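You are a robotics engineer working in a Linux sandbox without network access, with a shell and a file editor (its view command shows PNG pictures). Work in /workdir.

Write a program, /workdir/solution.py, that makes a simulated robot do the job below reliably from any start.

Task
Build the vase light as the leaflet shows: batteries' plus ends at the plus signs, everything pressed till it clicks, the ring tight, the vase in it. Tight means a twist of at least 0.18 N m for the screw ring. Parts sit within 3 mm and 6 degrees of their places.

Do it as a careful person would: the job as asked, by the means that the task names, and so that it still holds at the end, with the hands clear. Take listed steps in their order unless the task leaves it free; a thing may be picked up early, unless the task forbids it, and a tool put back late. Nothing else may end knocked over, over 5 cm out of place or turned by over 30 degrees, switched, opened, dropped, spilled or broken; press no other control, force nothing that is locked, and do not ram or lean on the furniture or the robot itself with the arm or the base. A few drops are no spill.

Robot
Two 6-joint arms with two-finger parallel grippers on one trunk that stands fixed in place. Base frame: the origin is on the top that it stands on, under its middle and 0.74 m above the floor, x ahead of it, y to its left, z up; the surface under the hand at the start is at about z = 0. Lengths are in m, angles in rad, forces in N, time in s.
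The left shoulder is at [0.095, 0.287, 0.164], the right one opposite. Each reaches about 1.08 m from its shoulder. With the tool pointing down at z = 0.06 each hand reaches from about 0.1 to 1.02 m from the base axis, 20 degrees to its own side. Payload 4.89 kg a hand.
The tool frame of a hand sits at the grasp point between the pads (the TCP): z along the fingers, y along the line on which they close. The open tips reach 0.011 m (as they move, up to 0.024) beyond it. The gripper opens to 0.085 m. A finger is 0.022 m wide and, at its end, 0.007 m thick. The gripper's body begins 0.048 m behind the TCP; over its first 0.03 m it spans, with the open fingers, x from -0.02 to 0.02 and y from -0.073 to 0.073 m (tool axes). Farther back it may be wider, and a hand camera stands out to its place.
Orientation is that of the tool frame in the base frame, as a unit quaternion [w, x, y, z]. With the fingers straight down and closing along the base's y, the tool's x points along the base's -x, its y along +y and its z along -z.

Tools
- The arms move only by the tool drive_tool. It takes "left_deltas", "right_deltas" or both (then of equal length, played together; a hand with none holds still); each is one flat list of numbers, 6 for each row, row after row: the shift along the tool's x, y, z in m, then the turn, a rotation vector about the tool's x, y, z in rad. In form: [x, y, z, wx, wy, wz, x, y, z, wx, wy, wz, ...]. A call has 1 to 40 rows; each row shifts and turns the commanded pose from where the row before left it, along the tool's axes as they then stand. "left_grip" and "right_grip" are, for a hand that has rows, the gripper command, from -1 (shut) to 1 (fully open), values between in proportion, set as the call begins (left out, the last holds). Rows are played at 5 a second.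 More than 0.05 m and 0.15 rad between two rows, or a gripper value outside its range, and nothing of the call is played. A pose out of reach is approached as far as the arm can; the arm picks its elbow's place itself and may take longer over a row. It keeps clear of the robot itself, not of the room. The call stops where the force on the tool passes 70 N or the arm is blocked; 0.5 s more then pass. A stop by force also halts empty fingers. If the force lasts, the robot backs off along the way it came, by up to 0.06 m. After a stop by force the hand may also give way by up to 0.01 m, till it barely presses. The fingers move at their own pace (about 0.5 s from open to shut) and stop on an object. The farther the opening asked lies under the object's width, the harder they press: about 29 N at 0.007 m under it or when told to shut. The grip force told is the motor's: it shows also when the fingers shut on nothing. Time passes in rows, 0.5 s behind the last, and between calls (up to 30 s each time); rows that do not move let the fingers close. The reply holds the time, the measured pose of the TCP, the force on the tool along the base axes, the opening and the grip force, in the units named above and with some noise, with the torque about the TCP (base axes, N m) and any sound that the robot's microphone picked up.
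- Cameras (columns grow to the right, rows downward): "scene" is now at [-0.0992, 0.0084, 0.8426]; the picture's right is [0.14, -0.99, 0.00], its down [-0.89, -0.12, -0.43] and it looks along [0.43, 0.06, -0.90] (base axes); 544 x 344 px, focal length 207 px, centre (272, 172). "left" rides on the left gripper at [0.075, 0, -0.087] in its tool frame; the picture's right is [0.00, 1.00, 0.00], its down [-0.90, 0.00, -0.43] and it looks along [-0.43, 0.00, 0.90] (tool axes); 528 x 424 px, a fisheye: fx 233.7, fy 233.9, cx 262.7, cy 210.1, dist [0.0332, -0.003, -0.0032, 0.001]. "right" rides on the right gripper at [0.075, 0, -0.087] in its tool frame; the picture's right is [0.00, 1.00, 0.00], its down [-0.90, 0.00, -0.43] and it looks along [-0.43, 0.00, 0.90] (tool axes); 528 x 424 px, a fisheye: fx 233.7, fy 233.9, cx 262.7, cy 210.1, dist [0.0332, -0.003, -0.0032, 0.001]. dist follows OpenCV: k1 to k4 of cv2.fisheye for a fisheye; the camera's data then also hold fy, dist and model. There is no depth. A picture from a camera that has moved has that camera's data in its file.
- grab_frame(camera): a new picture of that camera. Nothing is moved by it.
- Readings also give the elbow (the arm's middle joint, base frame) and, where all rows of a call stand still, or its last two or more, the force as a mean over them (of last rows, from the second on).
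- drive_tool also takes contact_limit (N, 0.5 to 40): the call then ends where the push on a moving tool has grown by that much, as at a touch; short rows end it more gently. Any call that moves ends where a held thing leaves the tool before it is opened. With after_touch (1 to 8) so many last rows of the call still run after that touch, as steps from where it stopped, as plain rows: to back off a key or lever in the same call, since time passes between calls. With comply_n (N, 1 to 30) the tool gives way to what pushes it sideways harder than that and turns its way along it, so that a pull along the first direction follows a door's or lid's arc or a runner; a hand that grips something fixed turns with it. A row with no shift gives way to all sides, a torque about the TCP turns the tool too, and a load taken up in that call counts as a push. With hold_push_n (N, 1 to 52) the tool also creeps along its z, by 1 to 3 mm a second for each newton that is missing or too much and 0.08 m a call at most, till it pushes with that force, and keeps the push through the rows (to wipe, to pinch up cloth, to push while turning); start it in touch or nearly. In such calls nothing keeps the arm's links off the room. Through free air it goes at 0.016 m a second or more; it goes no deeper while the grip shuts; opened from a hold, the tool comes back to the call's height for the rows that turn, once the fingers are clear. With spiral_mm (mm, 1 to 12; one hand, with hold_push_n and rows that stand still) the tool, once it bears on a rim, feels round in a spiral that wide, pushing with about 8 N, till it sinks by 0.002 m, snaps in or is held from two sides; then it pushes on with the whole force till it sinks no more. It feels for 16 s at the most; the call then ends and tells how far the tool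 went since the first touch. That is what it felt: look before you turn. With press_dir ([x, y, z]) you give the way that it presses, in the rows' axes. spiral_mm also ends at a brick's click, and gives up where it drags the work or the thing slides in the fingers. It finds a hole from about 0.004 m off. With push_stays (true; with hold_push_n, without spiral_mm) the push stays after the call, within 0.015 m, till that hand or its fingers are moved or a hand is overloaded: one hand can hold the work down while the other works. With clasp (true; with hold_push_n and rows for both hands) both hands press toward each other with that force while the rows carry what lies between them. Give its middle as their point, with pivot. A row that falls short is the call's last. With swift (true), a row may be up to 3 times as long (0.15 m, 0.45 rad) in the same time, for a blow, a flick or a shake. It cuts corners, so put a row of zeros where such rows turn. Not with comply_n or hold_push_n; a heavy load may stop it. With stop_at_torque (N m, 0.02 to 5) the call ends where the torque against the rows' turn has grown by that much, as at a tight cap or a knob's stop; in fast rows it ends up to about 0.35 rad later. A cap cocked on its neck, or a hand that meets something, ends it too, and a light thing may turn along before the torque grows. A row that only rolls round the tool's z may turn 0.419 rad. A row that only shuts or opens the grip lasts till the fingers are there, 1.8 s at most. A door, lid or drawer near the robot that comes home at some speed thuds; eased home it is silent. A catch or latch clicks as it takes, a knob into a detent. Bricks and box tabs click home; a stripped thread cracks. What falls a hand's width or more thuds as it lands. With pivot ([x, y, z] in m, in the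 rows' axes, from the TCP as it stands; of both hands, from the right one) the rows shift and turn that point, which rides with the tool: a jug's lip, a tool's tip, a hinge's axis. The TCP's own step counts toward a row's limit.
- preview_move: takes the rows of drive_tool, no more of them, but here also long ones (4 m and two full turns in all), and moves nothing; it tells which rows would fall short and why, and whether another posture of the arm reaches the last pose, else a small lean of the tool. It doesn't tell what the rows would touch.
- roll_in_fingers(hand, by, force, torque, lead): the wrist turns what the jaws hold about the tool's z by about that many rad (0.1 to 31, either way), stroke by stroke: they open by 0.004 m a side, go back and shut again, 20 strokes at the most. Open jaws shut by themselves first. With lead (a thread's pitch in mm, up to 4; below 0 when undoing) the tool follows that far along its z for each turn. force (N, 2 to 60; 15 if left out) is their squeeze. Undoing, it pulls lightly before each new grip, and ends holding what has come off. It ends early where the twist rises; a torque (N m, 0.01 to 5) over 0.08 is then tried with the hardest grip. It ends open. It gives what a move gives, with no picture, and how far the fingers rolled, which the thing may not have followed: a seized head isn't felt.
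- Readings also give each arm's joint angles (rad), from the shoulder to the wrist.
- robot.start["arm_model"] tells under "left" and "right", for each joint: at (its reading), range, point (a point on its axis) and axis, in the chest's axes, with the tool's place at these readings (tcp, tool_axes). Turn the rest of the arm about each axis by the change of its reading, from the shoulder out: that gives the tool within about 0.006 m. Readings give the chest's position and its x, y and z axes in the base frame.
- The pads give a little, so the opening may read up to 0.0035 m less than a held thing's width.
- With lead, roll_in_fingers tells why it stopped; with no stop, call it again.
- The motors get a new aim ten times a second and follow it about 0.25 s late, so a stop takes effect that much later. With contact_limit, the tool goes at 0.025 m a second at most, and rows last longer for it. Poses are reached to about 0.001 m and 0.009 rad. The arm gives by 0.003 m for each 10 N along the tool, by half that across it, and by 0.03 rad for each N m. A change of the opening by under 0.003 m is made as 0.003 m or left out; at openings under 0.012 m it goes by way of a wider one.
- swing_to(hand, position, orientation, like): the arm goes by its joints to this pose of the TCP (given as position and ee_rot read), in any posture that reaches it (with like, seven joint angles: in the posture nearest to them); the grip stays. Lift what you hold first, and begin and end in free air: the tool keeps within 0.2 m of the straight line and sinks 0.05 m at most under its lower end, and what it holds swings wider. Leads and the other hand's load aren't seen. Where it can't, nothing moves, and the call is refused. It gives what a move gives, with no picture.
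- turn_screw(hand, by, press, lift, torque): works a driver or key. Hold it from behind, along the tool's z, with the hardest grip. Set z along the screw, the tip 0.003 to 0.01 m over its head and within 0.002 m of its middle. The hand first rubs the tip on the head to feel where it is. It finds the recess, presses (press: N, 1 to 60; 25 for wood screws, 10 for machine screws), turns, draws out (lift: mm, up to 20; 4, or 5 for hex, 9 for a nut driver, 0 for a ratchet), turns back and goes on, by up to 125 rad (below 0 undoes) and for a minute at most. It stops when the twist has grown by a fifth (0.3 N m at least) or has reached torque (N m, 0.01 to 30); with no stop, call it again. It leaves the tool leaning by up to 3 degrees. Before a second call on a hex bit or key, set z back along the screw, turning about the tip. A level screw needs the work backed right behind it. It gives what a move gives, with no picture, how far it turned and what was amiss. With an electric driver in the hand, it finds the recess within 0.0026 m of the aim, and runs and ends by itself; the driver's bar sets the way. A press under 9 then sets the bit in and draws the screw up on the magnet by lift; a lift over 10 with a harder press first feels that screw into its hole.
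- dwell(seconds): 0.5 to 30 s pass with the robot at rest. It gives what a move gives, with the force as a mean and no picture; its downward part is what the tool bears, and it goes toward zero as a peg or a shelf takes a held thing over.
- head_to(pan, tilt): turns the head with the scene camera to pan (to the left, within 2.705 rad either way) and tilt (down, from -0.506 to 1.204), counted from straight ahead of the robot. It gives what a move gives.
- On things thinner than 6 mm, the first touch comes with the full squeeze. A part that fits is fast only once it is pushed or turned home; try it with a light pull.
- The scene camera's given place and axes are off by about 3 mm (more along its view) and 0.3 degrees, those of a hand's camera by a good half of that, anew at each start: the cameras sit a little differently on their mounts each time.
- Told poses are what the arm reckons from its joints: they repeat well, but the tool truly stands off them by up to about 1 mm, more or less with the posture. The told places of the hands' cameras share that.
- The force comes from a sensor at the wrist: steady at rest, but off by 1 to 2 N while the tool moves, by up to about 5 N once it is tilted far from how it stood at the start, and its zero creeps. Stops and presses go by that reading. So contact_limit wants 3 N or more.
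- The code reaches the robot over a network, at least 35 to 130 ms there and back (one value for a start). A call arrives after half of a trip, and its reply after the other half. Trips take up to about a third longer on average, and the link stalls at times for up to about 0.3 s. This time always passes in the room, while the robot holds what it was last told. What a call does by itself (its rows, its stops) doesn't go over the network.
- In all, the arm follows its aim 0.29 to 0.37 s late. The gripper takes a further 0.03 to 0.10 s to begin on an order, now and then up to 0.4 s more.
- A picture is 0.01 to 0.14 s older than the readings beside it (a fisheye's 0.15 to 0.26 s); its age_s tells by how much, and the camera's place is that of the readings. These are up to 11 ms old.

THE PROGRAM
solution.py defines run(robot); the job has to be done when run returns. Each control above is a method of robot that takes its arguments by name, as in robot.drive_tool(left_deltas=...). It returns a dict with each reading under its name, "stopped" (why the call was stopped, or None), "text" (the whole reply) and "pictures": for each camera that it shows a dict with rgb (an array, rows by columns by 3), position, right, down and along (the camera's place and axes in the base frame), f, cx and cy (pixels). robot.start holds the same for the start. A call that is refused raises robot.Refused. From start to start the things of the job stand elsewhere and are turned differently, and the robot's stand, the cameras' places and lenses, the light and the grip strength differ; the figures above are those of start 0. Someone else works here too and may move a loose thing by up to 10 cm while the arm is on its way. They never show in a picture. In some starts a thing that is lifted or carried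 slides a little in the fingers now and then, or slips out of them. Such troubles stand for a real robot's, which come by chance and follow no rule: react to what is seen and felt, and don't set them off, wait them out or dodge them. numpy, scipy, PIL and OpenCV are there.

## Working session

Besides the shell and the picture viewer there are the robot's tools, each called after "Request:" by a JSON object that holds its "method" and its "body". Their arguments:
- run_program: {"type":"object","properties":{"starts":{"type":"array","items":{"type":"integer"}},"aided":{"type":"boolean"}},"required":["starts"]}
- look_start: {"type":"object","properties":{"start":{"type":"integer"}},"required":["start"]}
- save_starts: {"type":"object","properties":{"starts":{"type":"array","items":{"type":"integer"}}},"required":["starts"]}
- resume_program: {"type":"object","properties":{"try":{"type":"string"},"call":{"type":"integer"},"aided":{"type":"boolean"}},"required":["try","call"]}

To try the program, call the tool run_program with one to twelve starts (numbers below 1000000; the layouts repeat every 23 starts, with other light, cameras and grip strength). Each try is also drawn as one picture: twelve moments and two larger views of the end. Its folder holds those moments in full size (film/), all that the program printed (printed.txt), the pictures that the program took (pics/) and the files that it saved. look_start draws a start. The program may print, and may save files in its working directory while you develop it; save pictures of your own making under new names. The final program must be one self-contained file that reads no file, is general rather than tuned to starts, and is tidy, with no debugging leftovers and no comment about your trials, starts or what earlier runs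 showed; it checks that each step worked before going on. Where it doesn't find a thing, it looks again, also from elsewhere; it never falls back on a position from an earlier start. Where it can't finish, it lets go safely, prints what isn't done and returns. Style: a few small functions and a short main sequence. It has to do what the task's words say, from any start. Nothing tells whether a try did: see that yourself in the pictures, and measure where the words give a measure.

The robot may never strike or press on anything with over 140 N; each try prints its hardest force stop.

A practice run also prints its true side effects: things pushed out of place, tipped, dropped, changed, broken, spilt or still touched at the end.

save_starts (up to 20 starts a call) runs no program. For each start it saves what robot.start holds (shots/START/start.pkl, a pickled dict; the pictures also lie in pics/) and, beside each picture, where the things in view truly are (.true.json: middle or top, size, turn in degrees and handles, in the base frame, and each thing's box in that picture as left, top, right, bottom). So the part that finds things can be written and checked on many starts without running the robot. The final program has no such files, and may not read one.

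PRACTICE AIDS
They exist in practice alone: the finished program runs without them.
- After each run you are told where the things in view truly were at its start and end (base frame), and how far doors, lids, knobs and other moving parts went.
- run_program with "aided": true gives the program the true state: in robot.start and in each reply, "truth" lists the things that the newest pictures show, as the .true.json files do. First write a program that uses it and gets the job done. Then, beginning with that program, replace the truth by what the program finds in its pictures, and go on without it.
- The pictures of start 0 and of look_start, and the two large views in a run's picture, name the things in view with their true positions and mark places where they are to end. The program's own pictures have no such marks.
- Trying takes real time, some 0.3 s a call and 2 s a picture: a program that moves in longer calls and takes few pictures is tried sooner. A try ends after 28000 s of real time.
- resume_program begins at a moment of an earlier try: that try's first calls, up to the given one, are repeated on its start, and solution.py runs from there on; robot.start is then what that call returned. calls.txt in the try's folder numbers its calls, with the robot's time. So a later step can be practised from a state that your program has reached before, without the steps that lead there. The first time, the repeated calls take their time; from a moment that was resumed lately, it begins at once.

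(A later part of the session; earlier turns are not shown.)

```bash
cd /workdir; cat src/e_room.py src/f_arm.py
```

```text
# ---------------------------------------------------------------------------- what stands where

# How sure a picture has to be of a part in a new place; the parts that are easiest to tell come first.
SURE = {PLINTH: 0.55, VASE: 0.42, RING: 0.5, COVER: 0.6, BATTERY: 0.55, SECOND_BATTERY: 0.55,
        PUCK: 0.6, CAP: 0.6, KNOB: 0.58}
CLUTTER_HEIGHT = 0.11
OWN_GROUND = 0.17   # this far round the kit's parts, nothing else stands on the table


class Room:
    def __init__(self, robot):
        self.robot = robot
        self.arms = []
        self.table = self.leaflet = None
        self.places = {}        # the poses of the loose parts, as far as they are known
        self.first_seen = {}    # where they stood at first
        self.last_seen = {}     # where the lost ones were
        self.fitted = []
        self.jammed = None      # a part that lies in its place, but would not be pressed home
        self.snags = []         # blocks where a fingertip ran into something
        self.barred = {}        # for each hand, joints that turned out not to be reachable
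        self.bare = np.zeros(TABLE_GRID.shape[:2], bool)
        self.holder = self.bare.copy()      # where the batteries' holder stands, which looks like wood

    def leaflet_block(self):
        """The leaflet without its lowest strip, against which a part may have rolled."""
        return self.leaflet @ LEAFLET_LEAN @ pose(0.05, 0, 0.025), (0.1, 0.43, 0.285), 0.0

    def blocks(self, without=()):
        """All that the arms have to keep clear of; leaving out the plinth also leaves out what is fitted on it."""
        walls = [(self.table @ pose(0.52, 0, -1), (1.0, 6.0, 3.0), 0.0),
                 (self.table @ pose(0, 0.8, -1), (6.0, 1.0, 3.0), 0.0)]
        places = {part: place for part, place in self.places.items() if part not in without}
        if PLINTH in places:
            places.update({part: part.on(places[PLINTH]) for part in self.fitted})
        parts = [part.block(place) for part, place in places.items()]
        return CAMERA_POST + [self.leaflet_block()] + walls + self.snags + parts

    def gap_to_strange(self, spheres):
        """For each set of spheres, the smallest gap to what may stand beyond the kit's own ground."""
        within = [OWN_GROUND - norm(spheres[..., :2] - place[:2, 3], axis=-1) for place in self.first_seen.values()]
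        return (np.max([spheres[..., 2] - CLUTTER_HEIGHT, *within], axis=0) - spheres[..., 3]).min(-1)

    def bare_spots(self, radius):
        """The points on the kit's own ground that have nothing within this radius."""
        disc = cv2.getStructuringElement(cv2.MORPH_ELLIPSE, (2 * round(radius / CELL) + 1,) * 2)
        spots = TABLE_GRID[cv2.filter2D(np.float32(self.bare), -1, disc / disc.sum()) > 0.98]
        spheres = np.insert(spots + 0.01 * UP, 3, radius, axis=1)[:, None]
        return spots[(gap_to_blocks(spheres, self.blocks()) > 0) & (self.gap_to_strange(spheres) > 0.01)]

    def may_have_landed(self, part, place):
        """Whether a lost part may lie here: where the table was bare or, if it stands upright, among the kit."""
        among_kit = not part.tipped and any(apart(place, other) < OWN_GROUND for other in self.first_seen.values())
        return among_kit or place[2, 3] > ON_PLINTH or blurred(self.bare, 0.01 / CELL)[cells_of(place[:3, 3])] > 0.25

    def can_slide(self, way):
        """Whether the plinth stays on the bare table and off all things as it goes through these poses."""
        rim = np.array([[x, y, 0.015] for x in np.linspace(-0.1, 0.1, 9) for y in np.linspace(-0.055, 0.055, 5)])
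        points = transformed(np.array([self.places[PLINTH], *way]), rim)
        gaps = gap_to_blocks(np.insert(points, 3, 0.0, axis=2), self.blocks(without=[PLINTH]))
        beyond = (np.abs(transformed(inv(self.places[PLINTH]), points[-1])[:, :2]) > [0.125, 0.08]).any(1)
        return gaps[1:].min() > min(gaps[0], 0.035) - 0.002 and self.bare[cells_of(points[-1, beyond])].all()

    def is_in_seat(self, part):
        """Whether a loose part lies in its place on the plinth."""
        if part not in self.places or PLINTH not in self.places:
            return False
        off = step_between(part.on(self.places[PLINTH]), self.places[part])
        turn = 0 if part.is_round else np.sin(off[5]) if part == COVER else off[5]
        return norm(off[:2]) < 0.005 and abs(off[2] - part.rests / 2) < part.rests / 2 + 0.005 and abs(turn) < 0.15

    def is_perched(self, part):
        """Whether a part leans on something, or has fallen on the batteries' holder, where it may lie at any slant."""
        point = self.places[part][:3, 3]
        is_on_holder = self.was_lost(part) and self.holder[cells_of(point)] and IN_HOLDER != point[2] < 2 * ON_HOLDER
        return is_on_holder or is_aslant(self.places[part])

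    def lost(self, part, near):
        self.places.pop(part, None)
        self.last_seen[part.forms[0]] = near

    def form_of(self, part):
        """The part as it was last seen to stand or lie."""
        return next((form for form in part.forms if form in self.places), part)

    def arm_solids(self, looking=None):
        balls = np.vstack([arm.spheres()[0, :HAND.start if arm is looking else None] for arm in self.arms])
        return [ball[:3] + BALL * (ball[3] + 0.004) for ball in balls]

    def map_bare_table(self, picture):
        for part, place in self.places.items():
            if part.kind == "battery" and place[2, 3] == IN_HOLDER:
                self.holder |= norm(TABLE_GRID - place[:3, 3], axis=2) < 0.05
        self.bare = (self.bare | (picture.map_of("wood") > 0.7)) & ~self.holder

    def view_of(self, picture, part):
        """The picture, but if it is for the plinth, without what lies loose on it."""
        on_it = [block_solid(*other.block(place), margin=0.004)
                 for other, place in self.places.items() if place[2, 3] > ON_PLINTH]
        return picture.without(on_it) if part == PLINTH and on_it else picture

    def can_be(self, part, place):
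        """False for a place inside the plinth or in the air, or where what is fitted may look like the part."""
        if part == PLINTH or PLINTH not in self.places or is_aslant(place):
            return True
        plinth = self.places[PLINTH]
        if part == SECOND_BATTERY and BATTERY in self.fitted:
            if norm(step_between(BATTERY.on(plinth), place) * [0.7, 1, 0, 0, 0, 0.03]) < 0.011:
                return False
        if part.tipped and COVER in self.fitted and is_over(place, COVER.block(COVER.on(plinth))):
            return False
        return (place[2, 3] > ON_PLINTH) == is_over(place, PLINTH.block(plinth)) or self.holder[cells_of(place[:3, 3])]

    def find(self, picture, part, guess):
        """Like find_part, but only where the part can be."""
        sure, place = find_part(self.view_of(picture, part), part, guess, self.fitted if part == PLINTH else ())
        return sure * self.can_be(part, place), place

    def was_lost(self, part):
        return part.forms[0] in self.last_seen

    def guesses(self, picture, part):
        """Where the picture may show the part: anywhere on the table, and if it was lost, also on the plinth."""
        is_battery, was_lost = part.kind == "battery", self.was_lost(part)
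        height = IN_HOLDER if is_battery and not was_lost else 0.0
        guesses = [best_guess(self.view_of(picture, part), part, height, self.blocks(without=part.forms))]
        if is_battery and was_lost and guesses[0] is not None and self.holder[cells_of(guesses[0][:3, 3])]:
            guesses[0][2, 3] = IN_HOLDER / 2
        if was_lost and part != PLINTH and PLINTH in self.places:
            plinth = self.places[PLINTH]
            taken = [other.block(other.on(plinth)) for other in self.fitted if other != COVER or part.tipped]
            on_it = best_guess(picture, part, 0.022 if is_battery else 0.03, taken)
            if on_it is not None:       # or it lies beside the plinth, farther along the same line of sight
                beside = picture.at_height(on_it, 0.0)
                guesses += [on_it] if is_over(beside, PLINTH.block(plinth)) else [on_it, beside]
            if not part.tipped:
                guesses.append(part.on(plinth) @ pose(z=part.rests))
        return [guess for guess in guesses if guess is not None]

    def find_anew(self, picture, part):
        """Like find, but wherever the part may be."""
        others = [(place, 0.6 * min(part.size[1], other.size[1]))
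                  for other, place in self.places.items() if other != part and PLINTH not in (part, other)]
        turns = spins(12 if part.tipped == 1 else 1)
        finds = [self.find(picture, part, guess @ turn) for guess in self.guesses(picture, part) for turn in turns]
        finds = [(sure, place) for sure, place in finds
                 if picture.in_view(part, place) > 0.6 and all(apart(place, other) > gap for other, gap in others)
                 and (part.forms[0] not in self.first_seen or self.may_have_landed(part, place))]
        return max(finds, key=sureness, default=(0, None))

    def follow_up(self, picture, part, found):
        """For a part that shows badly in its place: the better of that find and a new one, if it is good enough."""
        anew = self.find_anew(picture, part)
        if anew[0] > found[0] and not (part.tipped and apart(anew[1], found[1]) < 0.012):
            found = anew
        if found[0] > SURE[part.forms[0]] * (0.6 if apart(found[1], self.places[part]) < 0.12 else 1):
            self.places[part] = found[1]
            return True
        return False

    def discover(self, picture, part):
        """Looks all over the picture for a part whose place isn't known; a lost one may lie any way up."""
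        forms = part.forms if self.was_lost(part) else [part]
        sure, place, form = max([(*self.find_anew(picture, form), form) for form in forms], key=sureness)
        if part == COVER and self.was_lost(part) and 0.2 < sure < SURE[part]:
            sure, place, form = find_cover(picture, place)
        if sure > SURE[part]:
            self.places[form] = place
            self.first_seen.setdefault(part, place)

    def notice(self, picture, wanted=None):
        """Takes the places of the loose parts from a picture; gives the known ones that it shows."""
        away = self.fitted + [arm.load.forms[0] for arm in self.arms if arm.load]
        finds = {part: self.find(picture, part, place) for part, place in self.places.items()
                 if part == wanted or picture.in_view(part, place) > 0.5}
        seen = [part for part in finds if finds[part][0] > SURE[part.forms[0]]]
        self.places.update({part: finds[part][1] for part in seen})
        for part in [self.form_of(part) for part in SURE if part not in away]:
            if part not in self.places:
                self.discover(picture, part)
            elif part in finds and part not in seen and self.follow_up(picture, part, finds[part]):
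                seen.append(part)
        self.map_bare_table(picture)
        return seen

    def locate(self, arm, part, closely=False):
        """Looks from where the hand stands; tells whether the part is there as it was. If not seen, it is lost."""
        picture, place = arm.look(), self.places[part]
        if closely and self.was_lost(part) and part.kind in ("cover", *UPTURNED_WEIGHT):
            heights = (0, ON_HOLDER) if self.is_perched(part) else (place[2, 3],)
            sure, found, form = find_form(picture, part, [picture.at_height(place, height) for height in heights])
            if sure > 0.4:
                del self.places[part]
                self.places[form] = found
                return form == part
        if part not in self.notice(picture, part):
            self.lost(part, place)
        return part in self.places

    def shows_vase(self, arm):
        """Whether the vase's colour shows over the ring, if faintly, as the ring shines through it."""
        return arm.look().likeness(marks_of(VASE)[:1], VASE.on(self.places[PLINTH])[None])[0] > 0.19

    def look_at(self, arms, point):
        """Takes a picture from high over this point, with the hand that gets there best."""
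        cameras = np.array([pose(point[0, 3] + x, point[1, 3] + y, z) for z in (0.3, 0.36)
                            for x in np.linspace(-0.1, 0.1, 5) for y in np.linspace(-0.1, 0.1, 5)])
        tools = (cameras[:, None] @ spins(12) @ TOOL_DOWN @ pose(-0.04)).reshape(-1, 4, 4)
        off = norm((tools @ pose(0.04))[:, :2, 3] - point[:2, 3], axis=1)
        merit = np.array([arm.rate(tools[:, None], self.blocks(), OPEN, arm.load) - 10 * off for arm in arms])
        if np.isfinite(merit).any():
            which, best = np.unravel_index(np.argmax(merit + RANDOM.uniform(0, 0.3, merit.shape)), merit.shape)
            arms[which].travel([tools[best]], None if arms[which].load else OPEN)
            self.notice(arms[which].look())

    def viewpoints(self):
        return [self.leaflet @ pose(-ahead, left) for ahead, left in
                [(0.26, 0.36), (0.26, -0.08), (0.42, 0.14), (0.1, 0.2), (0.45, 0.5), (0.42, -0.25), (0.05, 0.55)]]

    def survey(self, tried):
        """Finds the table and the leaflet with the head's camera, and then the parts in front of the leaflet."""
        for arm in self.arms:
            arm.rise(arm.aim[2, 3] + (0.02 if tried else 0.1))
        if tried:
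            pan, tilt = self.robot.start["head pan, tilt"]
            self.robot.head_to(pan=pan - 0.15 * tried * (-1) ** tried, tilt=tilt)
        shot = self.robot.grab_frame(camera="scene")["pictures"]["scene"]
        scene = Picture(shot, told_camera(shot), self.arm_solids())
        self.table = find_table(scene)
        self.leaflet = find_leaflet(scene, self.table)
        self.map_bare_table(scene)
        for arm in self.arms:
            arm.retreat = arm_shape(arm.hand, arm.stands()[-1:])[1][0, TRUNK]
        for point in self.viewpoints()[:2]:
            self.look_at(self.arms, point)

    def search(self, arms, part):
        """The part's pose; if it isn't known, looks for it from one place after another."""
        points = self.viewpoints()
        if part in self.last_seen:
            near = self.last_seen[part]
            points = [near] + sorted(points + [near], key=lambda point: apart(point, near))
        for point in points:
            if self.form_of(part) not in self.places:
                self.look_at(arms, point)
        if part not in self.places:
            raise Trouble(f"the {part.name} " + ("has fallen over" if self.form_of(part).tipped else "is not seen"))
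        return self.places[part]

# ---------------------------------------------------------------------------- moving an arm

HOVER, NEAR = 0.15, 0.045  # how far behind its goal the tool stands for a first and a last look
FEEL_FROM = 0.034          # from how far behind its goal it feels its way
STIFFNESS = 2700
OPEN = 0.085
FOLDS = [(-0.1, 1.7), (-0.5, 1.9), (0.2, 1.3), (-0.15, 2.0), (0.2, 1.65)]  # lift and elbow of a waiting arm


def backed(tool, by):
    return tool @ pose(z=-by)


def approach(tools):
    """For each pose, five poses on the way down to it."""
    return tools[..., None, :, :] @ np.array([pose(z=-by) for by in np.linspace(HOVER, 0, 5)])


def shortest_path(nodes, is_clear):
    """The shortest clear way from the first row of joints to the second, by way of the others; or None."""
    cost = cdist(nodes * JOINT_COST, nodes * JOINT_COST) + 0.15
    for _ in range(150):
        distance, previous = dijkstra(cost, indices=1, return_predecessors=True)
        if np.isinf(distance[0]):
            break
        path = [0]
        while path[-1] != 1:
            path.append(previous[path[-1]])
        blocked = [(a, b) for a, b in zip(path, path[1:])
                   if not is_clear(np.linspace(nodes[a], nodes[b], int(cost[a, b] / 0.04))).all()]
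        if not blocked:
            return nodes[path]
        for a, b in blocked:
            cost[a, b] = cost[b, a] = np.inf
    return None


class Arm:
    def __init__(self, robot, hand, room):
        self.robot, self.hand, self.room = robot, hand, room
        self.reading = robot.start
        self.aim = self.tool
        self.opening = self.read("gripper_width")
        self.other = None       # the other arm
        self.load = None        # the part in the fingers
        self.held = None        # its pose in the tool's frame
        self.taken_from = None  # where it stood
        shot = robot.start["pictures"][hand]
        self.told_mount = inv(self.tool) @ told_camera(shot)
        self.mount_sure, self.mount = find_mount(shot, self.told_mount)
        self.clicked = False
        self.retreat = None     # its shoulder and upper arm, turned as far out of the other's way as they go

    def read(self, name):
        return np.array(self.reading[f"{self.hand}_{name}"])

    @property
    def tool(self):
        return frame(self.read("position"), Rotation.from_quat(np.roll(self.read("ee_rot"), -1)).as_matrix())

    def slid(self):
        """How far the load seems to have slid down in the fingers."""
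        return max(self.held[2, 3] - self.load.grip_at[2], 0)

    def spheres(self, tools=None):
        joints = joints_at(self.hand, self.aim[None] if tools is None else tools)
        return arm_shape(self.hand, joints, self.opening, self.load)[1]

    def look(self):
        """A picture of the hand's camera, which also tells how the camera sits or how far the load has slid."""
        shot = self.robot.grab_frame(camera=self.hand)["pictures"][self.hand]
        if self.opening == OPEN:
            finds = find_mount(shot, self.told_mount), (self.mount_sure, self.mount)
            self.mount_sure, self.mount = max(finds, key=sureness)
        screens = self.room.arm_solids(self)
        screens += [block_solid(*block) for block in CAMERA_POST + [self.room.leaflet_block()]]
        screens += [transformed(self.tool, points) for points in gripper_solids(self.read("gripper_width"))]
        picture = Picture(shot, self.tool @ self.mount, screens)
        if self.load:
            self.held = find_load(picture, self.load, self.tool, self.held)
            picture.hide(picture.open, block_solid(*self.load.block(self.tool @ self.held), margin=0.005))
        return picture

    def drive(self, poses=(), opening=None, rest=0, **options):
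        """Plays the poses as rows; tells whether the call was stopped on the way."""
        poses = np.array([self.aim, *poses])
        poses = np.concatenate([poses, poses[[-1] * rest]])
        if opening is not None:
            self.opening = opening
            options[f"{self.hand}_grip"] = float(np.clip(opening / 0.0425 - 1, -1, 1))
        for first in range(0, len(poses) - 1, 40):
            leg = poses[first:first + 41]
            options[f"{self.hand}_deltas"] = step_between(leg[:-1], leg[1:]).ravel().tolist()
            self.reading = self.robot.drive_tool(**options)
            self.clicked |= any(word in self.reading["text"] for word in ("snap", "click"))
            self.aim = leg[-1]
            if "on the row's line" in self.reading["text"]:
                way = step_between(leg[0], leg[-1])[:3]
                share = step_between(leg[0], self.tool)[:3] @ way / (way @ way)
                self.aim = leg[0] @ pose(*share * way)
            elif self.reading["stopped"] or self.falls_short() or "commanded pose" in self.reading["text"]:
                self.aim = self.tool
            if self.reading["stopped"]:
                return True
        return False

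    def falls_short(self):
        """Whether the tool stands farther off its aim than the force on it explains."""
        return norm(step_between(self.aim, self.tool)[:3]) > 0.005 + norm(self.read("contact_force")) / STIFFNESS

    def follow(self, poses, opening=None):
        """A move through free air, which has to arrive with its load."""
        for _ in range(2):
            stopped = self.drive(poses, opening, rest=2)
            self.check_grip()
            short = norm(step_between(poses[-1], self.tool)[:3])
            if short < 0.003:
                return
            self.aim, poses = self.tool, line(self.tool, poses[-1])
            if stopped or short > 0.02:
                break
        self.bar(poses[-1])
        raise Trouble(f"the {self.hand} hand did not arrive")

    def bar(self, tool):
        self.room.barred.setdefault(self.hand, []).append(joints_at(self.hand, tool))

    def check_grip(self):
        part = self.load
        if part and abs(self.read("gripper_width") - self.opening) > (0.008 if part == PLINTH else 0.004):
            self.load = None
            self.room.lost(part, self.tool)
            raise Trouble(f"the {part.name} is not in the fingers")

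    def move(self, goal, opening=None):
        self.follow(line(self.aim, goal), opening)

    def rise(self, height):
        """Goes straight up, as far as it can, till the TCP is this high."""
        if self.aim[2, 3] < height - 0.001:
            self.drive(line(self.aim, pose(z=height - self.aim[2, 3]) @ self.aim), rest=2)
            self.check_grip()

    def settle(self, goal):
        """Moves to the goal and takes out the last fraction of a millimetre across the tool."""
        self.move(goal)
        for _ in range(2):
            error = step_between(self.tool, goal)
            if norm(error[:2]) > 0.0004:
                self.move(self.aim @ pose(*error[:2], yaw=error[5]))

    def feel(self, depth, force=5.0, spacing=0.003, way=None):
        """Goes straight ahead, or this way, by up to this depth; tells whether it met this force, and eases off."""
        way = self.aim[:3, 2] if way is None else way
        stopped = self.drive(line(self.aim, pose(*way * depth) @ self.aim, spacing), contact_limit=force)
        push = -self.read("contact_force") @ way
        if push > 8:
            self.drive([pose(*way * (3 - push) / STIFFNESS) @ self.aim])
        return stopped or push > force / 2

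    def lower(self, goal, way):
        """Feels its way to the goal, where a touch has to be felt twice; tells whether there was one."""
        return all(self.feel((goal - self.aim)[:3, 3] @ way, way=way) and (goal - self.tool)[:3, 3] @ way > 0.002
                   for _ in range(2))

    def clearance(self, joints, blocks, opening, load=None, other=None):
        """For each row of joints, the room that the arm has; below 0 where it can't stand so."""
        spheres = arm_shape(self.hand, np.nan_to_num(joints), opening, load)[1]
        other = self.other.retreat if other is None else other
        gaps = [gap_to_blocks(spheres[:, COLUMN.stop:], blocks),
                gap_to_blocks(spheres[:, LINKS], CAMERA_POST) - 0.02,
                self.room.gap_to_strange(spheres[:, WRIST]),
                gap_to_spheres(spheres[:, COLUMN.stop:HAND.start], other) - 0.02,
                gap_to_spheres(spheres[:, HAND], other) - 0.037,
                gap_to_spheres(spheres[:, HAND], spheres[:, TRUNK]) - 0.037]
        return np.where(((joints >= JOINT_LOW) & (joints <= JOINT_HIGH)).all(1), np.min(gaps, 0), -1.0)

    def route(self, goal, margin, other):
        """Joint waypoints to the goal that pass over the table's things and by the other spheres, or None."""
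        blocks = self.room.blocks()

        def room_at(joints):
            hand = arm_shape(self.hand, np.nan_to_num(joints), self.opening, self.load)[1][:, HAND]
            above = (hand[..., 2] - hand[..., 3]).min(1) - CLUTTER_HEIGHT
            return np.minimum(above, self.clearance(joints, blocks, self.opening, self.load, other))

        ends = joints_at(self.hand, np.array([self.aim, goal]))
        room_at_ends = room_at(ends)
        if gap_to_spheres(self.spheres(goal[None])[:, COLUMN.stop:], other)[0] < 0.02:
            return None

        def is_clear(joints):
            from_ends = cdist(joints * JOINT_COST, ends * JOINT_COST)
            return room_at(joints) > np.minimum(margin, (room_at_ends - 0.003 + 0.03 * from_ends).min(1))

        vias = ends[RANDOM.integers(2, size=300)] + RANDOM.normal(size=(300, 6)) * [0.6, 0.4, 0.5, 0, 0, 0.8]
        raised = joints_at(self.hand, np.array([pose(z=z) @ tool for z in (0.06, 0.15) for tool in (self.aim, goal)]))
        vias = np.vstack([np.nan_to_num(raised), vias])
        return shortest_path(np.vstack([ends, vias[is_clear(vias)]]), is_clear)

    def run_route(self, waypoints, opening=None):
        poses = []
        for a, b in zip(waypoints, waypoints[1:]):
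            tools = arm_shape(self.hand, np.linspace(a, b, 400))[0]
            steps = step_between(tools[:-1], tools[1:])
            rows = np.cumsum(np.maximum(norm(steps[:, :3], axis=1) / 0.043, norm(steps[:, 3:], axis=1) / 0.13))
            count = int(rows[-1]) + 1
            poses += [*tools[1 + np.searchsorted(rows, rows[-1] * np.arange(1, count) / count)], tools[-1], tools[-1]]
        self.follow(poses[:-1], opening)

    def stands(self):
        """Rows of joints at which this arm can wait, from turned inward to as far outward as it gets."""
        stands, here, column = [], joints_at(self.hand, self.aim), self.other.spheres()[0, COLUMN]
        for heading in np.linspace(-0.8, 2.8, 19) * SIDE[self.hand]:
            folds = np.array([[heading, lift, elbow, 0, 0, here[5]] for lift, elbow in FOLDS])
            free = self.clearance(folds, self.room.blocks(), self.opening, self.load, column) > 0.012
            if not free.any() and (heading - here[0]) * SIDE[self.hand] > 0:
                break
            stands += list(folds[free])
        return np.array(stands or [here])

    def stand_aside(self, spheres, wanted=0.06):
        """Takes this arm away from the spheres, if it is nearer than wanted; tells whether it is clear of them."""
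        gap = gap_to_spheres(self.spheres(), spheres)[0]
        if gap < wanted:
            stands, other = self.stands(), self.other.spheres()[0]
            tools, shapes = arm_shape(self.hand, stands, self.opening, self.load)
            away = gap_to_spheres(shapes[:, COLUMN.stop:], spheres)
            way = norm((stands - joints_at(self.hand, self.aim)) * JOINT_COST, axis=1)
            merit = np.minimum(away, wanted + 0.08) - 0.02 * way
            merit += np.minimum(self.clearance(stands, self.room.blocks(), self.opening, self.load, other), 0.05)
            routes = (self.route(tools[i], 0.008, other) for i in np.argsort(-merit)[:5] if away[i] > gap + 0.01)
            waypoints = next((route for route in routes if route is not None), None)
            if waypoints is not None:
                self.run_route(waypoints)
        return gap_to_spheres(self.spheres()[:, COLUMN.stop:], spheres)[0] > 0.025

    def travel(self, tools, opening=None):
        """Goes to the first of these poses, with the other arm out of the way of them all."""
        needed = joints_at(self.hand, np.array(tools))
        for margin in (0.02, 0.01, 0.005, 0.002):
            spheres = arm_shape(self.hand, needed, self.opening, self.load)[1][:, COLUMN.stop:].reshape(-1, 4)
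            if not self.other.stand_aside(spheres):
                self.stand_aside(self.other.spheres()[0], 0.25)
                self.other.stand_aside(spheres)
            waypoints = self.route(tools[0], margin, self.other.spheres()[0])
            if waypoints is not None:
                return self.run_route(waypoints, opening)
            waypoints = self.route(tools[0], margin, self.other.retreat)
            if waypoints is not None:
                needed = np.vstack([needed, *np.linspace(waypoints[:-1], waypoints[1:], 8)])
        self.bar(tools[0])
        raise Trouble(f"the {self.hand} arm finds no free way")

    def rate(self, ways, blocks, opening, load=None, least=0.002):
        """How well each of these series of poses suits this arm; -inf if it has less than the least room."""
        joints = joints_at(self.hand, ways.reshape(-1, 4, 4))
        room = self.clearance(joints, blocks, opening, load)
        for barred in self.room.barred.get(self.hand, []):
            room[norm(joints - barred, axis=1) < 0.15] = -1
        room = room.reshape(len(ways), -1).min(1)
        joints = np.nan_to_num(joints.reshape(len(ways), -1, 6)[:, 0])
        way = norm((joints - joints_at(self.hand, self.aim)) * JOINT_COST, axis=1)
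        stretch = np.maximum(1.0 - joints[:, 2], 0)
        return np.where(room > least, np.minimum(room, 0.03) / 0.01 - way - 2 * stretch, -np.inf)
```

```bash
cd /workdir; cat src/g_job.py
```

```text
# ---------------------------------------------------------------------------- choosing grips and places

def best_of(merit):
    """The index of the best merit, or of one nearly as good, so that a second try differs from the first."""
    return np.unravel_index(np.argmax(merit + RANDOM.uniform(0, 0.5, merit.shape)), merit.shape)


def grips(part, lean=0.0, yaw=0.0):
    """Poses of the TCP in the part's frame; with a yaw of a quarter turn, the fingers span the handle's length."""
    count = 24 if part.handle[0] == part.handle[1] else 2
    return pose(*part.grip_at, yaw) @ spins(count) @ pose(z=-0.016, pitch=lean) @ pose(z=0.016) @ TOOL_DOWN


def rate_picks(arm, part, place, tools, least=0.002):
    blocks = arm.room.blocks(without=[part, PLINTH] if place[2, 3] > ON_PLINTH else [part])
    return arm.rate(approach(place @ tools), blocks, part.opening_for(tools[0]), least=least)


def rate_seats(arm, part, plinth, tools):
    """How well each grip suits the arm at the part's seat, once the parts that come before it are fitted."""
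    before = STEPS[:STEPS.index(part)]
    blocks = arm.room.blocks(without=[PLINTH] + [form for other in [*before, part] for form in other.forms])
    blocks += [other.block(other.on(plinth)) for other in before
               if other.kind != "battery" and other.seat[:2] != part.seat[:2]]
    merit = arm.rate(approach(part.on(plinth) @ tools), blocks, part.width_in(tools[0]) + 0.012)
    if part == RING and len(tools) > 1:     # it needs room for a stroke
        return np.min([np.roll(merit, k) for k in range(6)], 0)
    return merit


def can_finish(arms, plinth):
    """Whether, with the plinth at this pose, some hand gets at the place of each part that is still to come."""
    return all(any(np.isfinite(rate_seats(arm, part, plinth, grips(part))).any() for arm in arms)
               for part in STEPS if part not in arms[0].room.fitted)


def direct_grip(arms, part, place, plinth):
    """The arm and the grip that can both take the part from this place and seat it, or None."""
    seats = np.array([rate_seats(arm, part, plinth, grips(part)) for arm in arms])
    merit = np.array([rate_picks(arm, part, place, grips(part)) for arm in arms])
    merit += seats if part.kind == "battery" else seats.max(1, keepdims=True)
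    which, grip = best_of(merit)
    return (arms[which], grips(part)[grip]) if np.isfinite(merit).any() else None


def best_grip(arms, part, place, tools):
    """The arm, and the one of these grips, that best take the part from this place; or None."""
    merit = np.array([rate_picks(arm, part, place, tools) for arm in arms])
    which, grip = best_of(merit)
    return (arms[which], tools[grip]) if np.isfinite(merit).any() else None


def is_in_bay(part, place):
    return part.kind == "battery" and place[2, 3] > ON_PLINTH


def bay_yaw(room, place):
    """The yaw of a grip in the bay: mostly from end to end, if the battery lies so that the fingers fit."""
    bay = room.places[PLINTH] @ pose(*BAY), BAY_SIZE, 0.0
    fits = all(is_over(place @ pose(x, y), bay) for x in (-0.035, 0.035) for y in (-0.011, 0.011))
    return np.pi / 2 * (fits and RANDOM.random() < 0.7)


def any_grip(arms, part, place):
    """The arm and the most upright grip that can take the part, if need be with the pads' edges; or None."""
    yaws = [bay_yaw(arms[0].room, place)] if is_in_bay(part, place) else [0, np.pi / 2]
    for aside, lean, yaw in product((0, 0.008), (0, 0.2, 0.35, 0.5), yaws):
        tools = np.concatenate([grips(part, a * lean, yaw) @ pose(b * aside) for a in (-1, 1) for b in (-1, 1)])
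        plan = part.width_in(tools[0]) < 0.07 and best_grip(arms, part, place, tools)
        if plan:
            return plan
    return None


def free_spot(arm, suits=lambda spot: True):
    """A bare place on the table, near to where the load stood, where the hand can set it down and that suits."""
    part = arm.load
    for margin in (0.04, 0.015):
        points = RANDOM.permutation(arm.room.bare_spots(np.hypot(*part.size[:2]) / 2 + margin))[:1500]
        spots = [pose(*point, RANDOM.uniform(-np.pi, np.pi)) for point in points]
        for spot in sorted(spots, key=lambda spot: apart(spot, arm.taken_from)):
            if rate_picks(arm, part, spot, inv(arm.held)[None], margin / 2 - 0.005)[0] > -2 and suits(spot):
                return spot
    raise Trouble(f"there is no free place for the {part.name}")


def plan_shift(arms):
    """An arm, a grip and a short, free slide of the plinth after which all parts can be seated."""
    room = arms[0].room
    start = room.places[PLINTH]
    slides = RANDOM.normal(0, [0.08, 0.08, 0.7], (1500, 3))
    sizes = norm(slides * [1, 1, 0.06], axis=1)
    for x, y, yaw in slides[np.argsort(sizes)][np.sort(sizes) > 0.03]:
        way, nearly = line(start, start @ pose(x, y, yaw=yaw)), start @ pose(0.6 * x, 0.6 * y, yaw=0.6 * yaw)
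        if room.can_slide(way) and can_finish(arms, way[-1]) and can_finish(arms, nearly):
            merit = np.min([[rate_picks(arm, PLINTH, at, grips(PLINTH)) for arm in arms] for at in (start, *way)], 0)
            if np.isfinite(merit).any():
                which, grip = best_of(merit)
                return arms[which], grips(PLINTH)[grip], way[-1]
    raise Trouble("the plinth stands where the hands can't work on it")


# ---------------------------------------------------------------------------- taking and putting down

def lookouts(arm, goal, opening):
    """Two poses, in the goal's frame, to look at it from: where there is room, with the camera nearly over it."""
    for height in (HOVER, NEAR):
        aside = 0.04 - (height + 0.055) * max(goal[2, 0], 0)
        offsets = np.array([pose(-share * aside, 0, -height) for share in (1, 0.5, 0)])
        room = arm.clearance(joints_at(arm.hand, goal @ offsets), arm.room.blocks(), opening, arm.load)
        yield offsets[np.argmax(room >= min(0.008, room[-1] - 0.001))]


def home_in(arm, thing, goal, merit, opening=None):
    """Comes down to just short of goal(), looking at the thing twice; False if it is gone or merit() rules it out."""
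    planned = goal()
    high, low = lookouts(arm, planned, opening or arm.opening)

    def is_there(closely):
        return (arm.room.locate(arm, thing, closely)
                and norm(step_between(planned, goal()) * [1, 1, 1, 0.1, 0.1, 0.1]) < 0.025)

    arm.travel([planned @ high, planned @ low, *approach(planned)], opening)
    if is_there(closely=False) and np.isfinite(merit()).any():
        arm.move(goal() @ low)
        if is_there(closely=True):
            arm.move(backed(goal(), NEAR))
            return True
        arm.move(planned @ high)
    return False


def come_over(arm, part, grip):
    """Brings the open fingers over the part; False if it is not as it was."""
    places = arm.room.places
    return home_in(arm, part, goal=lambda: places[part] @ grip, opening=part.opening_for(grip),
                   merit=lambda: rate_picks(arm, part, places[part], grip[None]))


def grasp(arm, part, grip):
    """Feels its way down beside the part and shuts the fingers on it."""
    room, place = arm.room, arm.room.places[part]
    if is_in_bay(part, place):      # there is little room beside it, so each try takes it at another point
        grip = grip @ pose(RANDOM.uniform(-0.2, 0.2) * norm(grip[:2, 0] * part.handle))
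        arm.drive(opening=part.width_in(grip) + 0.006, rest=1)
    goal, uneven = place @ grip, room.is_perched(part) or place[2, 3] > ON_PLINTH
    arm.settle(backed(goal, FEEL_FROM))
    touched = arm.lower(backed(goal, -0.012 * uneven), goal[:3, 2])
    if step_between(arm.tool, goal)[2] > (0.012 if uneven else 0.003) + 0.013 * norm(goal[:2, 2]):
        arm.bar(goal)
        tips = [arm.tool @ pose(0, side * (arm.opening / 2 + 0.004), FINGERTIPS) for side in (-1, 1)]
        room.snags += [(tip, (0.01, 0.002, 0.002), 0.0) for tip in tips if touched]
        raise Trouble(f"the fingers don't get down beside the {part.name}")
    if uneven and touched:
        arm.drive([backed(arm.aim, 0.04 * arm.opening)])    # the fingers reach farther as they shut
        grip = backed(grip, max(step_between(arm.tool, goal)[2], 0))
    arm.drive(opening=0.0, rest=1)
    arm.opening = max(arm.read("gripper_width"), 0.012) if uneven else part.width_in(grip)
    arm.load, arm.held, arm.taken_from = part, inv(grip), room.places.pop(part)
    arm.check_grip()
    room.snags, room.jammed = [], None


def take(arm, part, grip):
    """Grips the part; False if it is not as it was."""
    is_there = come_over(arm, part, grip)
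    if is_there:
        grasp(arm, part, grip)
    return is_there


def release(arm, rise):
    part = arm.load
    arm.room.places[part] = arm.tool @ arm.held
    arm.load = None
    arm.drive(opening=arm.opening + (0.006 if part.kind == "battery" else 0.012), rest=1)
    arm.move(backed(arm.aim, rise))


def lift(arm):
    """Lifts the load. What lies on the plinth is first tried with a light pull, and let go if it is fast."""
    part, start = arm.load, arm.aim
    if arm.taken_from[2, 3] > ON_PLINTH:
        arm.drive([pose(z=0.008) @ start], rest=3)
        if arm.read("contact_force")[2] < -4:
            arm.drive([start], rest=2)
            release(arm, HOVER)
            arm.room.lost(part, start)
            raise Trouble(f"the plinth comes up with the {part.name}")
    arm.move(backed(start, HOVER))


def set_down(arm, spot):
    goal = spot @ inv(arm.held)
    arm.travel(approach(goal))
    arm.move(pose(z=FEEL_FROM) @ goal)
    arm.lower(pose(z=-0.012 - arm.slid()) @ goal, -UP)
    arm.check_grip()
    if arm.tool[2, 3] > goal[2, 3] + 0.012 + arm.slid():
        arm.room.snags.append(arm.load.block(spot))
        raise Trouble(f"something is in the way under the {arm.load.name}")
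    arm.held = inv(arm.tool) @ frame((arm.tool @ arm.held)[:3, 3] * [1, 1, 0], spot[:3, :3])
    release(arm, HOVER)
    if LEANING_COVER in arm.room.places:
        arm.room.lost(LEANING_COVER, spot)


def shift_plinth(arms):
    arm, grip, goal = plan_shift(arms)
    if take(arm, PLINTH, grip):
        arm.drive(line(arm.aim, goal @ inv(arm.held), 0.012), rest=2)
        if RING in arm.room.fitted:     # it is held by the ring, which may have come loose
            tighten(arm)
        release(arm, HOVER)
        arm.room.locate(arm, PLINTH)


def reach_for(arms, part):
    """An arm and a grip for the part. If there is none, what stands next to it is moved and it is looked for anew."""
    room = arms[0].room
    place = room.places[part]
    plan = any_grip(arms, part, place)
    if plan:
        return plan
    plans = [(any_grip(arms, other, near), other) for other, near in room.places.items()
             if other not in (part, PLINTH) and apart(near, place) < 0.09]
    for (arm, grip), other in [plan for plan in plans if plan[0]][:1]:
        if take(arm, other, grip):
            lift(arm)
            set_down(arm, free_spot(arm))
    room.lost(part, place)
    raise Trouble(f"no hand gets at the {part.name}")


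def slanted_grip(arms, part, place):
    """The arm and the grip that can take a fallen part so as to put it down a quarter turn farther up; or None."""
    tools = [grips(part, lean)[:1 if part.tipped == 1 else None] for lean in (0.75, 0.85, 0.95)]
    return best_grip(arms, part, place, np.concatenate(tools))


def turn_up(arms, part):
    """Looks closely at a fallen part and turns it up by a quarter turn; if there is no room, lays it elsewhere."""
    places = arms[0].room.places
    arm, grip = reach_for(arms, part)
    if not come_over(arm, part, grip):
        return
    slanted = not arm.room.is_perched(part) and slanted_grip(arms, part, places[part])
    if slanted:
        arm.move(backed(arm.aim, HOVER - NEAR))
        arm, grip = slanted
        arm.travel(approach(places[part] @ grip), part.opening_for(grip))
    grasp(arm, part, grip)
    lift(arm)
    if slanted:
        arm.load = LEANING_COVER if part.kind == "cover" else part.forms[part.tipped - 1]
        arm.held = arm.held @ pose(yaw=np.arctan2(-grip[0, 1], grip[1, 1])) @ turned_up(part, arm.load)
    set_down(arm, free_spot(arm, lambda spot: arm.load.tipped < 1 or slanted_grip(arms, arm.load, spot)))


def fetch(arms, part):
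    """Ends with the part in a hand that can seat it; what stands awkwardly is first moved."""
    room = arms[0].room
    for _ in range(8):
        place, plinth = room.search(arms, part), room.search(arms, PLINTH)
        if not can_finish(arms, plinth):
            shift_plinth(arms)
            continue
        plan = place[2, 3] < ON_PLINTH and not room.is_perched(part) and direct_grip(arms, part, place, plinth)
        arm, grip = plan or reach_for(arms, part)
        if take(arm, part, grip):
            lift(arm)
            if plan:
                return arm
            set_down(arm, free_spot(arm, lambda spot: direct_grip(arms, part, spot, plinth)))
    raise Trouble(f"the {part.name} could not be picked up")


# ---------------------------------------------------------------------------- screwing the ring on

def roll_range(arm):
    """How far the hand can roll back and ahead where it stands."""
    angles = np.linspace(-6, 6, 121)
    joints = joints_at(arm.hand, arm.aim) - np.outer(angles, np.eye(6)[5])
    room = arm.clearance(joints, arm.room.blocks(without=[PLINTH]), arm.opening + 0.012, other=arm.other.spheres()[0])
    blocked = angles[room < min(0.001, room[60] - 0.002)]
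    return blocked[blocked < 0].max(initial=-6) + 0.1, blocked[blocked > 0].min(initial=6) - 0.1


def run_down(arm):
    """Turns the ring, which stands on its thread, stroke by stroke till it meets its stop; False if it meets none."""
    start, turned, angle = arm.aim, 0.0, 0.0
    first, last = roll_range(arm)

    def turn_to(goal, pace, press, **options):
        stroke = np.linspace(angle, goal, int(abs(goal - angle) / pace) + 2)[1:]
        sunk = np.minimum(turned + np.maximum(stroke - angle, 0), THREAD_ANGLE) * THREAD_PITCH / (2 * np.pi)
        stopped = arm.drive([start @ pose(z=z + press, yaw=a) for a, z in zip(stroke, sunk)], **options)
        return joints_at(arm.hand, start)[5] - joints_at(arm.hand, arm.aim)[5], stopped

    for _ in range(40):
        if angle > last - 0.3:
            arm.drive(opening=RING.handle[0] + 0.012, rest=1)
            angle, _ = turn_to(first, 0.4, 0)
            arm.drive(opening=0.0, rest=1)
            arm.opening = RING.handle[0]
            arm.check_grip()
        quick = THREAD_ANGLE - 1.3 - turned
        goal, pace = (min(last, angle + quick), 0.3) if quick > 0.3 else (last, 0.08)
        now, stopped = turn_to(goal, pace, 0.0015, stop_at_torque=0.12)
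        turned, angle = turned + now - angle, now
        print("ring", round(turned, 2), round(angle, 2), arm.read("moment"), arm.read("contact_force"))  # DEBUG
        if stopped and (last - angle > 0.3 or turned > THREAD_ANGLE + 4):
            return True
        if turned > THREAD_ANGLE + 6:
            break
    return False


def tighten(arm):
    """Twists the ring in small steps, bearing down on it so that the plinth stays; tells whether it is tight."""
    arm.drive([backed(arm.aim, -0.005)], rest=2)
    for _ in range(7):
        arm.drive([arm.aim @ pose(yaw=0.04)], rest=2)
        print("tighten", arm.read("moment"), arm.read("contact_force"))  # DEBUG
        if arm.read("moment")[2] > 0.32:
            break
    twist = arm.read("moment")[2]
    print(f"The ring bears a twist of {twist:.2f} N m.")
    arm.drive([backed(arm.aim, 0.005)])
    return twist > 0.25


# ---------------------------------------------------------------------------- fitting

def over_seat(arm, part, tools, opening=None):
    """Comes to just over the part's seat, with one of the poses tools() in the part's frame; gives the pose at home."""
    room = arm.room
    for _ in range(4):
        plinth = room.search([arm], PLINTH)
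        merit = rate_seats(arm, part, plinth, tools())
        if np.isinf(merit).all():
            break
        if part == RING:    # rolled back, for a long first stroke
            merit += 3 * np.nan_to_num(joints_at(arm.hand, part.on(plinth) @ tools())[:, 5])
        best, = best_of(merit)

        def home():
            return part.on(room.places[PLINTH]) @ tools()[best]

        if home_in(arm, PLINTH, home, lambda: rate_seats(arm, part, room.places[PLINTH], tools())[best], opening):
            return home()
    raise Trouble(f"the {arm.hand} hand can't get over the place of the {part.name}")


def seat(arm):
    """Puts the load in its place and presses it in; tells whether it is home."""
    room, part = arm.room, arm.load
    turns = spins(24 if part.is_round else 2 if part == COVER else 1)
    home = over_seat(arm, part, lambda: turns @ inv(arm.held))
    arm.settle(backed(home, FEEL_FROM))
    arm.clicked = False
    touched = arm.feel(FEEL_FROM + 0.006 + arm.slid(), 5, 0.002)
    print(part.name, "touch", (step_between(arm.tool, home)[:3] * 1000).round(1), touched)  # DEBUG
    if touched and not arm.clicked and (part.clicks or step_between(arm.tool, home)[2] > part.rests + 0.002):
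        arm.feel(step_between(arm.tool, home)[2] + 0.012, 22 if part.clicks else 6 if part == VASE else 12, 0.0012)
        print(part.name, "pressed", (step_between(arm.tool, home)[:3] * 1000).round(1), arm.clicked)  # DEBUG
    arm.check_grip()
    high = step_between(arm.tool, home)[2]
    if not (arm.clicked or touched and -0.005 - arm.slid() < high < part.rests + 0.004):
        raise Trouble(f"the {part.name} does not go in")
    if part.clicks and not arm.clicked:
        if not room.locate(arm, PLINTH) or apart(part.on(room.places[PLINTH]), home @ arm.held) > 0.004:
            raise Trouble(f"the {part.name} is not over its place")
    return finish(arm, arm.clicked or not part.clicks)


def finish(arm, is_home):
    """Lets go of a part that is in its place, after screwing it tight if it is the ring."""
    part = arm.load
    if part == RING:
        is_home = any(run_down(arm) and tighten(arm) for _ in range(2))
    release(arm, HOVER)
    if part == VASE and not arm.room.shows_vase(arm):
        arm.room.lost(VASE, arm.room.places[VASE])
        return False
    return is_home


def press_home(arms, part):
    """Presses a part that lies in its place with the shut fingertips; tells whether it is home."""
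    tips = pose(z=part.size[2] + FINGERTIPS - part.grip_at[2]) @ grips(part)
    arm = max(arms, key=lambda arm: rate_seats(arm, part, arm.room.places[PLINTH], tips).max())
    home = over_seat(arm, part, lambda: tips, 0.0)
    arm.settle(backed(home, part.rests + 0.008))
    arm.clicked = False
    touched = arm.feel(part.rests + 0.023, 30, 0.0012)
    high = step_between(arm.tool, home)[2]
    print(part.name, "fingertips: ", round(high * 1000, 1), arm.clicked)  # DEBUG
    arm.move(backed(home, HOVER))
    is_home = arm.clicked or touched and abs(high) < 0.002
    arm.room.jammed = None if is_home else part
    return is_home


def fit_once(arms, part):
    """One try at a part, from wherever it is; tells whether it is home."""
    room = arms[0].room
    for _ in range(6):
        if room.form_of(part).tipped:
            turn_up(arms, room.form_of(part))
    room.search(arms, PLINTH)
    place = room.search(arms, part)
    if not room.is_in_seat(part) or part == room.jammed:
        return seat(fetch(arms, part))
    if part == RING:
        arm, grip = direct_grip(arms, part, place, room.places[PLINTH]) or reach_for(arms, part)
        return take(arm, part, grip) and finish(arm, False)
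    return not part.clicks or press_home(arms, part)


def back_off(arms):
    for arm in arms:
        if arm.aim[2, 3] < 0.13 and not arm.load and arm.read("grasp_force") > 5 and arm.read("gripper_width") > 0.003:
            arm.drive(opening=min(arm.read("gripper_width") + 0.008, OPEN), rest=1)
        if arm.load == PLINTH:
            release(arm, HOVER)
        arm.rise(0.2)


def put_back(arms):
    for arm in arms:
        if arm.load:
            set_down(arm, free_spot(arm))


def fit(arms, part, tried):
    room = arms[0].room
    if tried % 4 == 3:      # what was ruled out gets another chance
        room.snags.clear()
        room.barred.clear()
    back_off(arms)
    put_back(arms)
    if not fit_once(arms, part):
        raise Trouble("it is not home")
    room.places.pop(part, None)
    room.fitted.append(part)


def let_go(arms, tried):
    """Empties the hands, on a free place if there is one, else on what is under them."""
    back_off(arms)
    for arm in arms:
        if arm.load and tried > 1:
            arm.lower(pose(z=-arm.aim[2, 3]) @ arm.aim, -UP)
            release(arm, HOVER)
    put_back(arms)


def works(name, step, tries=12):
    """Repeats a step till it runs without trouble; tells whether it did."""
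    for tried in range(tries):
        try:
            step(tried)
            return True
        except Exception as trouble:
            print(f"{name}: {trouble}")
            if not isinstance(trouble, Trouble): import traceback; print(traceback.format_exc())  # DEBUG
    return False


def run(robot):
    room = Room(robot)
    room.arms = arms = [Arm(robot, hand, room) for hand in SIDE]
    arms[0].other, arms[1].other = arms[1], arms[0]
    if works("survey", room.survey) and all(works(part.name, partial(fit, arms, part)) for part in STEPS):
        print("The vase light is built.")
    else:
        works("letting go", partial(let_go, arms), 4)
        print("Not in place:", ", ".join(part.name for part in STEPS if part not in room.fitted))
```

```bash
cd /workdir; cat dev/lg.sh; cat dev/bat.py; ls runs/050_start336 | head -8; cat runs/050_start336/printed.txt | cut -c1-200 | head -80
```

```text
#!/bin/bash
# lg.sh run from to
awk -v a=$2 -v b=$3 '/^#[0-9]+ /{n=substr($1,2)+0} n>=a&&n<=b' /workdir/runs/*$1/log.txt | sed 's/; the commanded pose.*//; s/^ *//; s/, /,/g' | cut -c1-${4:-175}

# ---- practice only: drops batteries over the holder and over the bay
def print(*a): _print(*a,file=_LOG)
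def _core_run(robot):
    room = Room(robot)
    room.arms = arms = [Arm(robot, hand, room) for hand in SIDE]
    arms[0].other, arms[1].other = arms[1], arms[0]
    works("survey", room.survey)
    R=np.random.default_rng(int(np.asarray(robot.start['pictures']['scene']['rgb'])[:50].sum()))
    used=[0]; out=[]
    def holder(): return [a for a in arms if a.load][0]
    def get(part,tried):
        used[0]=tried
        if tried%4==3: room.snags.clear(); room.barred.clear()
        back_off(arms); put_back(arms); room.search(arms,PLINTH); room.search(arms,part)
        if not room.is_in_seat(part): fetch(arms,part)
    def fall(arm,part,poses):
        k=R.integers(1,len(poses)); w=arm.opening
        arm.drive(poses[:k]); z=arm.aim[2,3]; arm.drive(poses[k:k+4],w+.008,rest=1); arm.drive(poses[k+4:],0.0,rest=1)
        arm.load=None; room.lost(part,arm.tool); print('DROP: ',part.name,round(z,3),robot.n)
        ok=works(part.name,partial(get,part)); print('RESULT: ',ok,used[0],robot.n); out.append(str(used[0]) if ok else 'FAIL'); return ok
    def body():
        for part in STEPS[:2]:
            if not works('get',partial(get,part)): return
            arm=holder(); T=arm.taken_from@inv(arm.held)
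            if works('go',lambda t:(arm.travel(approach(T)),arm.move(backed(T,.02))),1) and not fall(arm,part,line(arm.aim,backed(T,HOVER),.02)): return
            out.append('|')
            for k in range(4):
                if not any(a.load for a in arms): works('get',partial(get,part))
                if not any(a.load for a in arms): out.append('seat'); break
                arm=holder(); T=part.on(room.places[PLINTH])@inv(arm.held)
                if not works('go',lambda t:arm.travel(approach(T)),1): continue
                if not fall(arm,part,line(arm.aim,backed(T,.03)@pose(R.normal(0,.015)),.02)): return
            def fit_(t): used[0]=t; fit(arms,part,t)
            print('FIT: ',robot.n); ok=works(part.name,fit_); out.append('fit'+(str(used[0]) if ok else 'FAIL'))
            if not ok: return
        room.look_at(arms,room.places[PLINTH])
    body(); _print(*out)
calls.txt
film
film.png
log.txt
p003.pkl
p005.pkl
p008.pkl
p011.pkl
Traceback (most recent call last):
  File "solution.py", line 1722, in run
    t=_time.process_time(); _core_run(_Spy(robot)); print('cpu',round(_time.process_time()-t,1))
                            ~~~~~~~~~^^^^^^^^^^^^^
  File "solution.py", line 1764, in _core_run
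    body(); _print(*out)
    ~~~~^^
  File "solution.py", line 1752, in body
    if works('go',lambda t:(arm.travel(approach(T)),arm.move(backed(T,.02))),1) and not fall(arm,part,line(arm.aim,backed(T,HOVER),.02)): return
                                                                                        ~~~~^^^^^^^^^^^^^^^^^^^^^^^^^^^^^^^^^^^^^^^^^^^^
  File "solution.py", line 1745, in fall
    arm.drive(poses[:k]); z=arm.aim[2,3]; arm.drive(poses[k:k+4],w+.008,rest=1); arm.drive(poses[k+4:],0.0,rest=1)
                                          ~~~~~~~~~^^^^^^^^^^^^^^^^^^^^^^^^^^^^
  File "solution.py", line 999, in drive
    self.reading = self.robot.drive_tool(**options)
                   ~~~~~~~~~~~~~~~~~~~~~^^^^^^^^^^^
  File "solution.py", line 1700, in call
    r=getattr(s._r,name)(**kw); s.n+=1
Refused: row 1 steps farther than a row can; nothing moved
```

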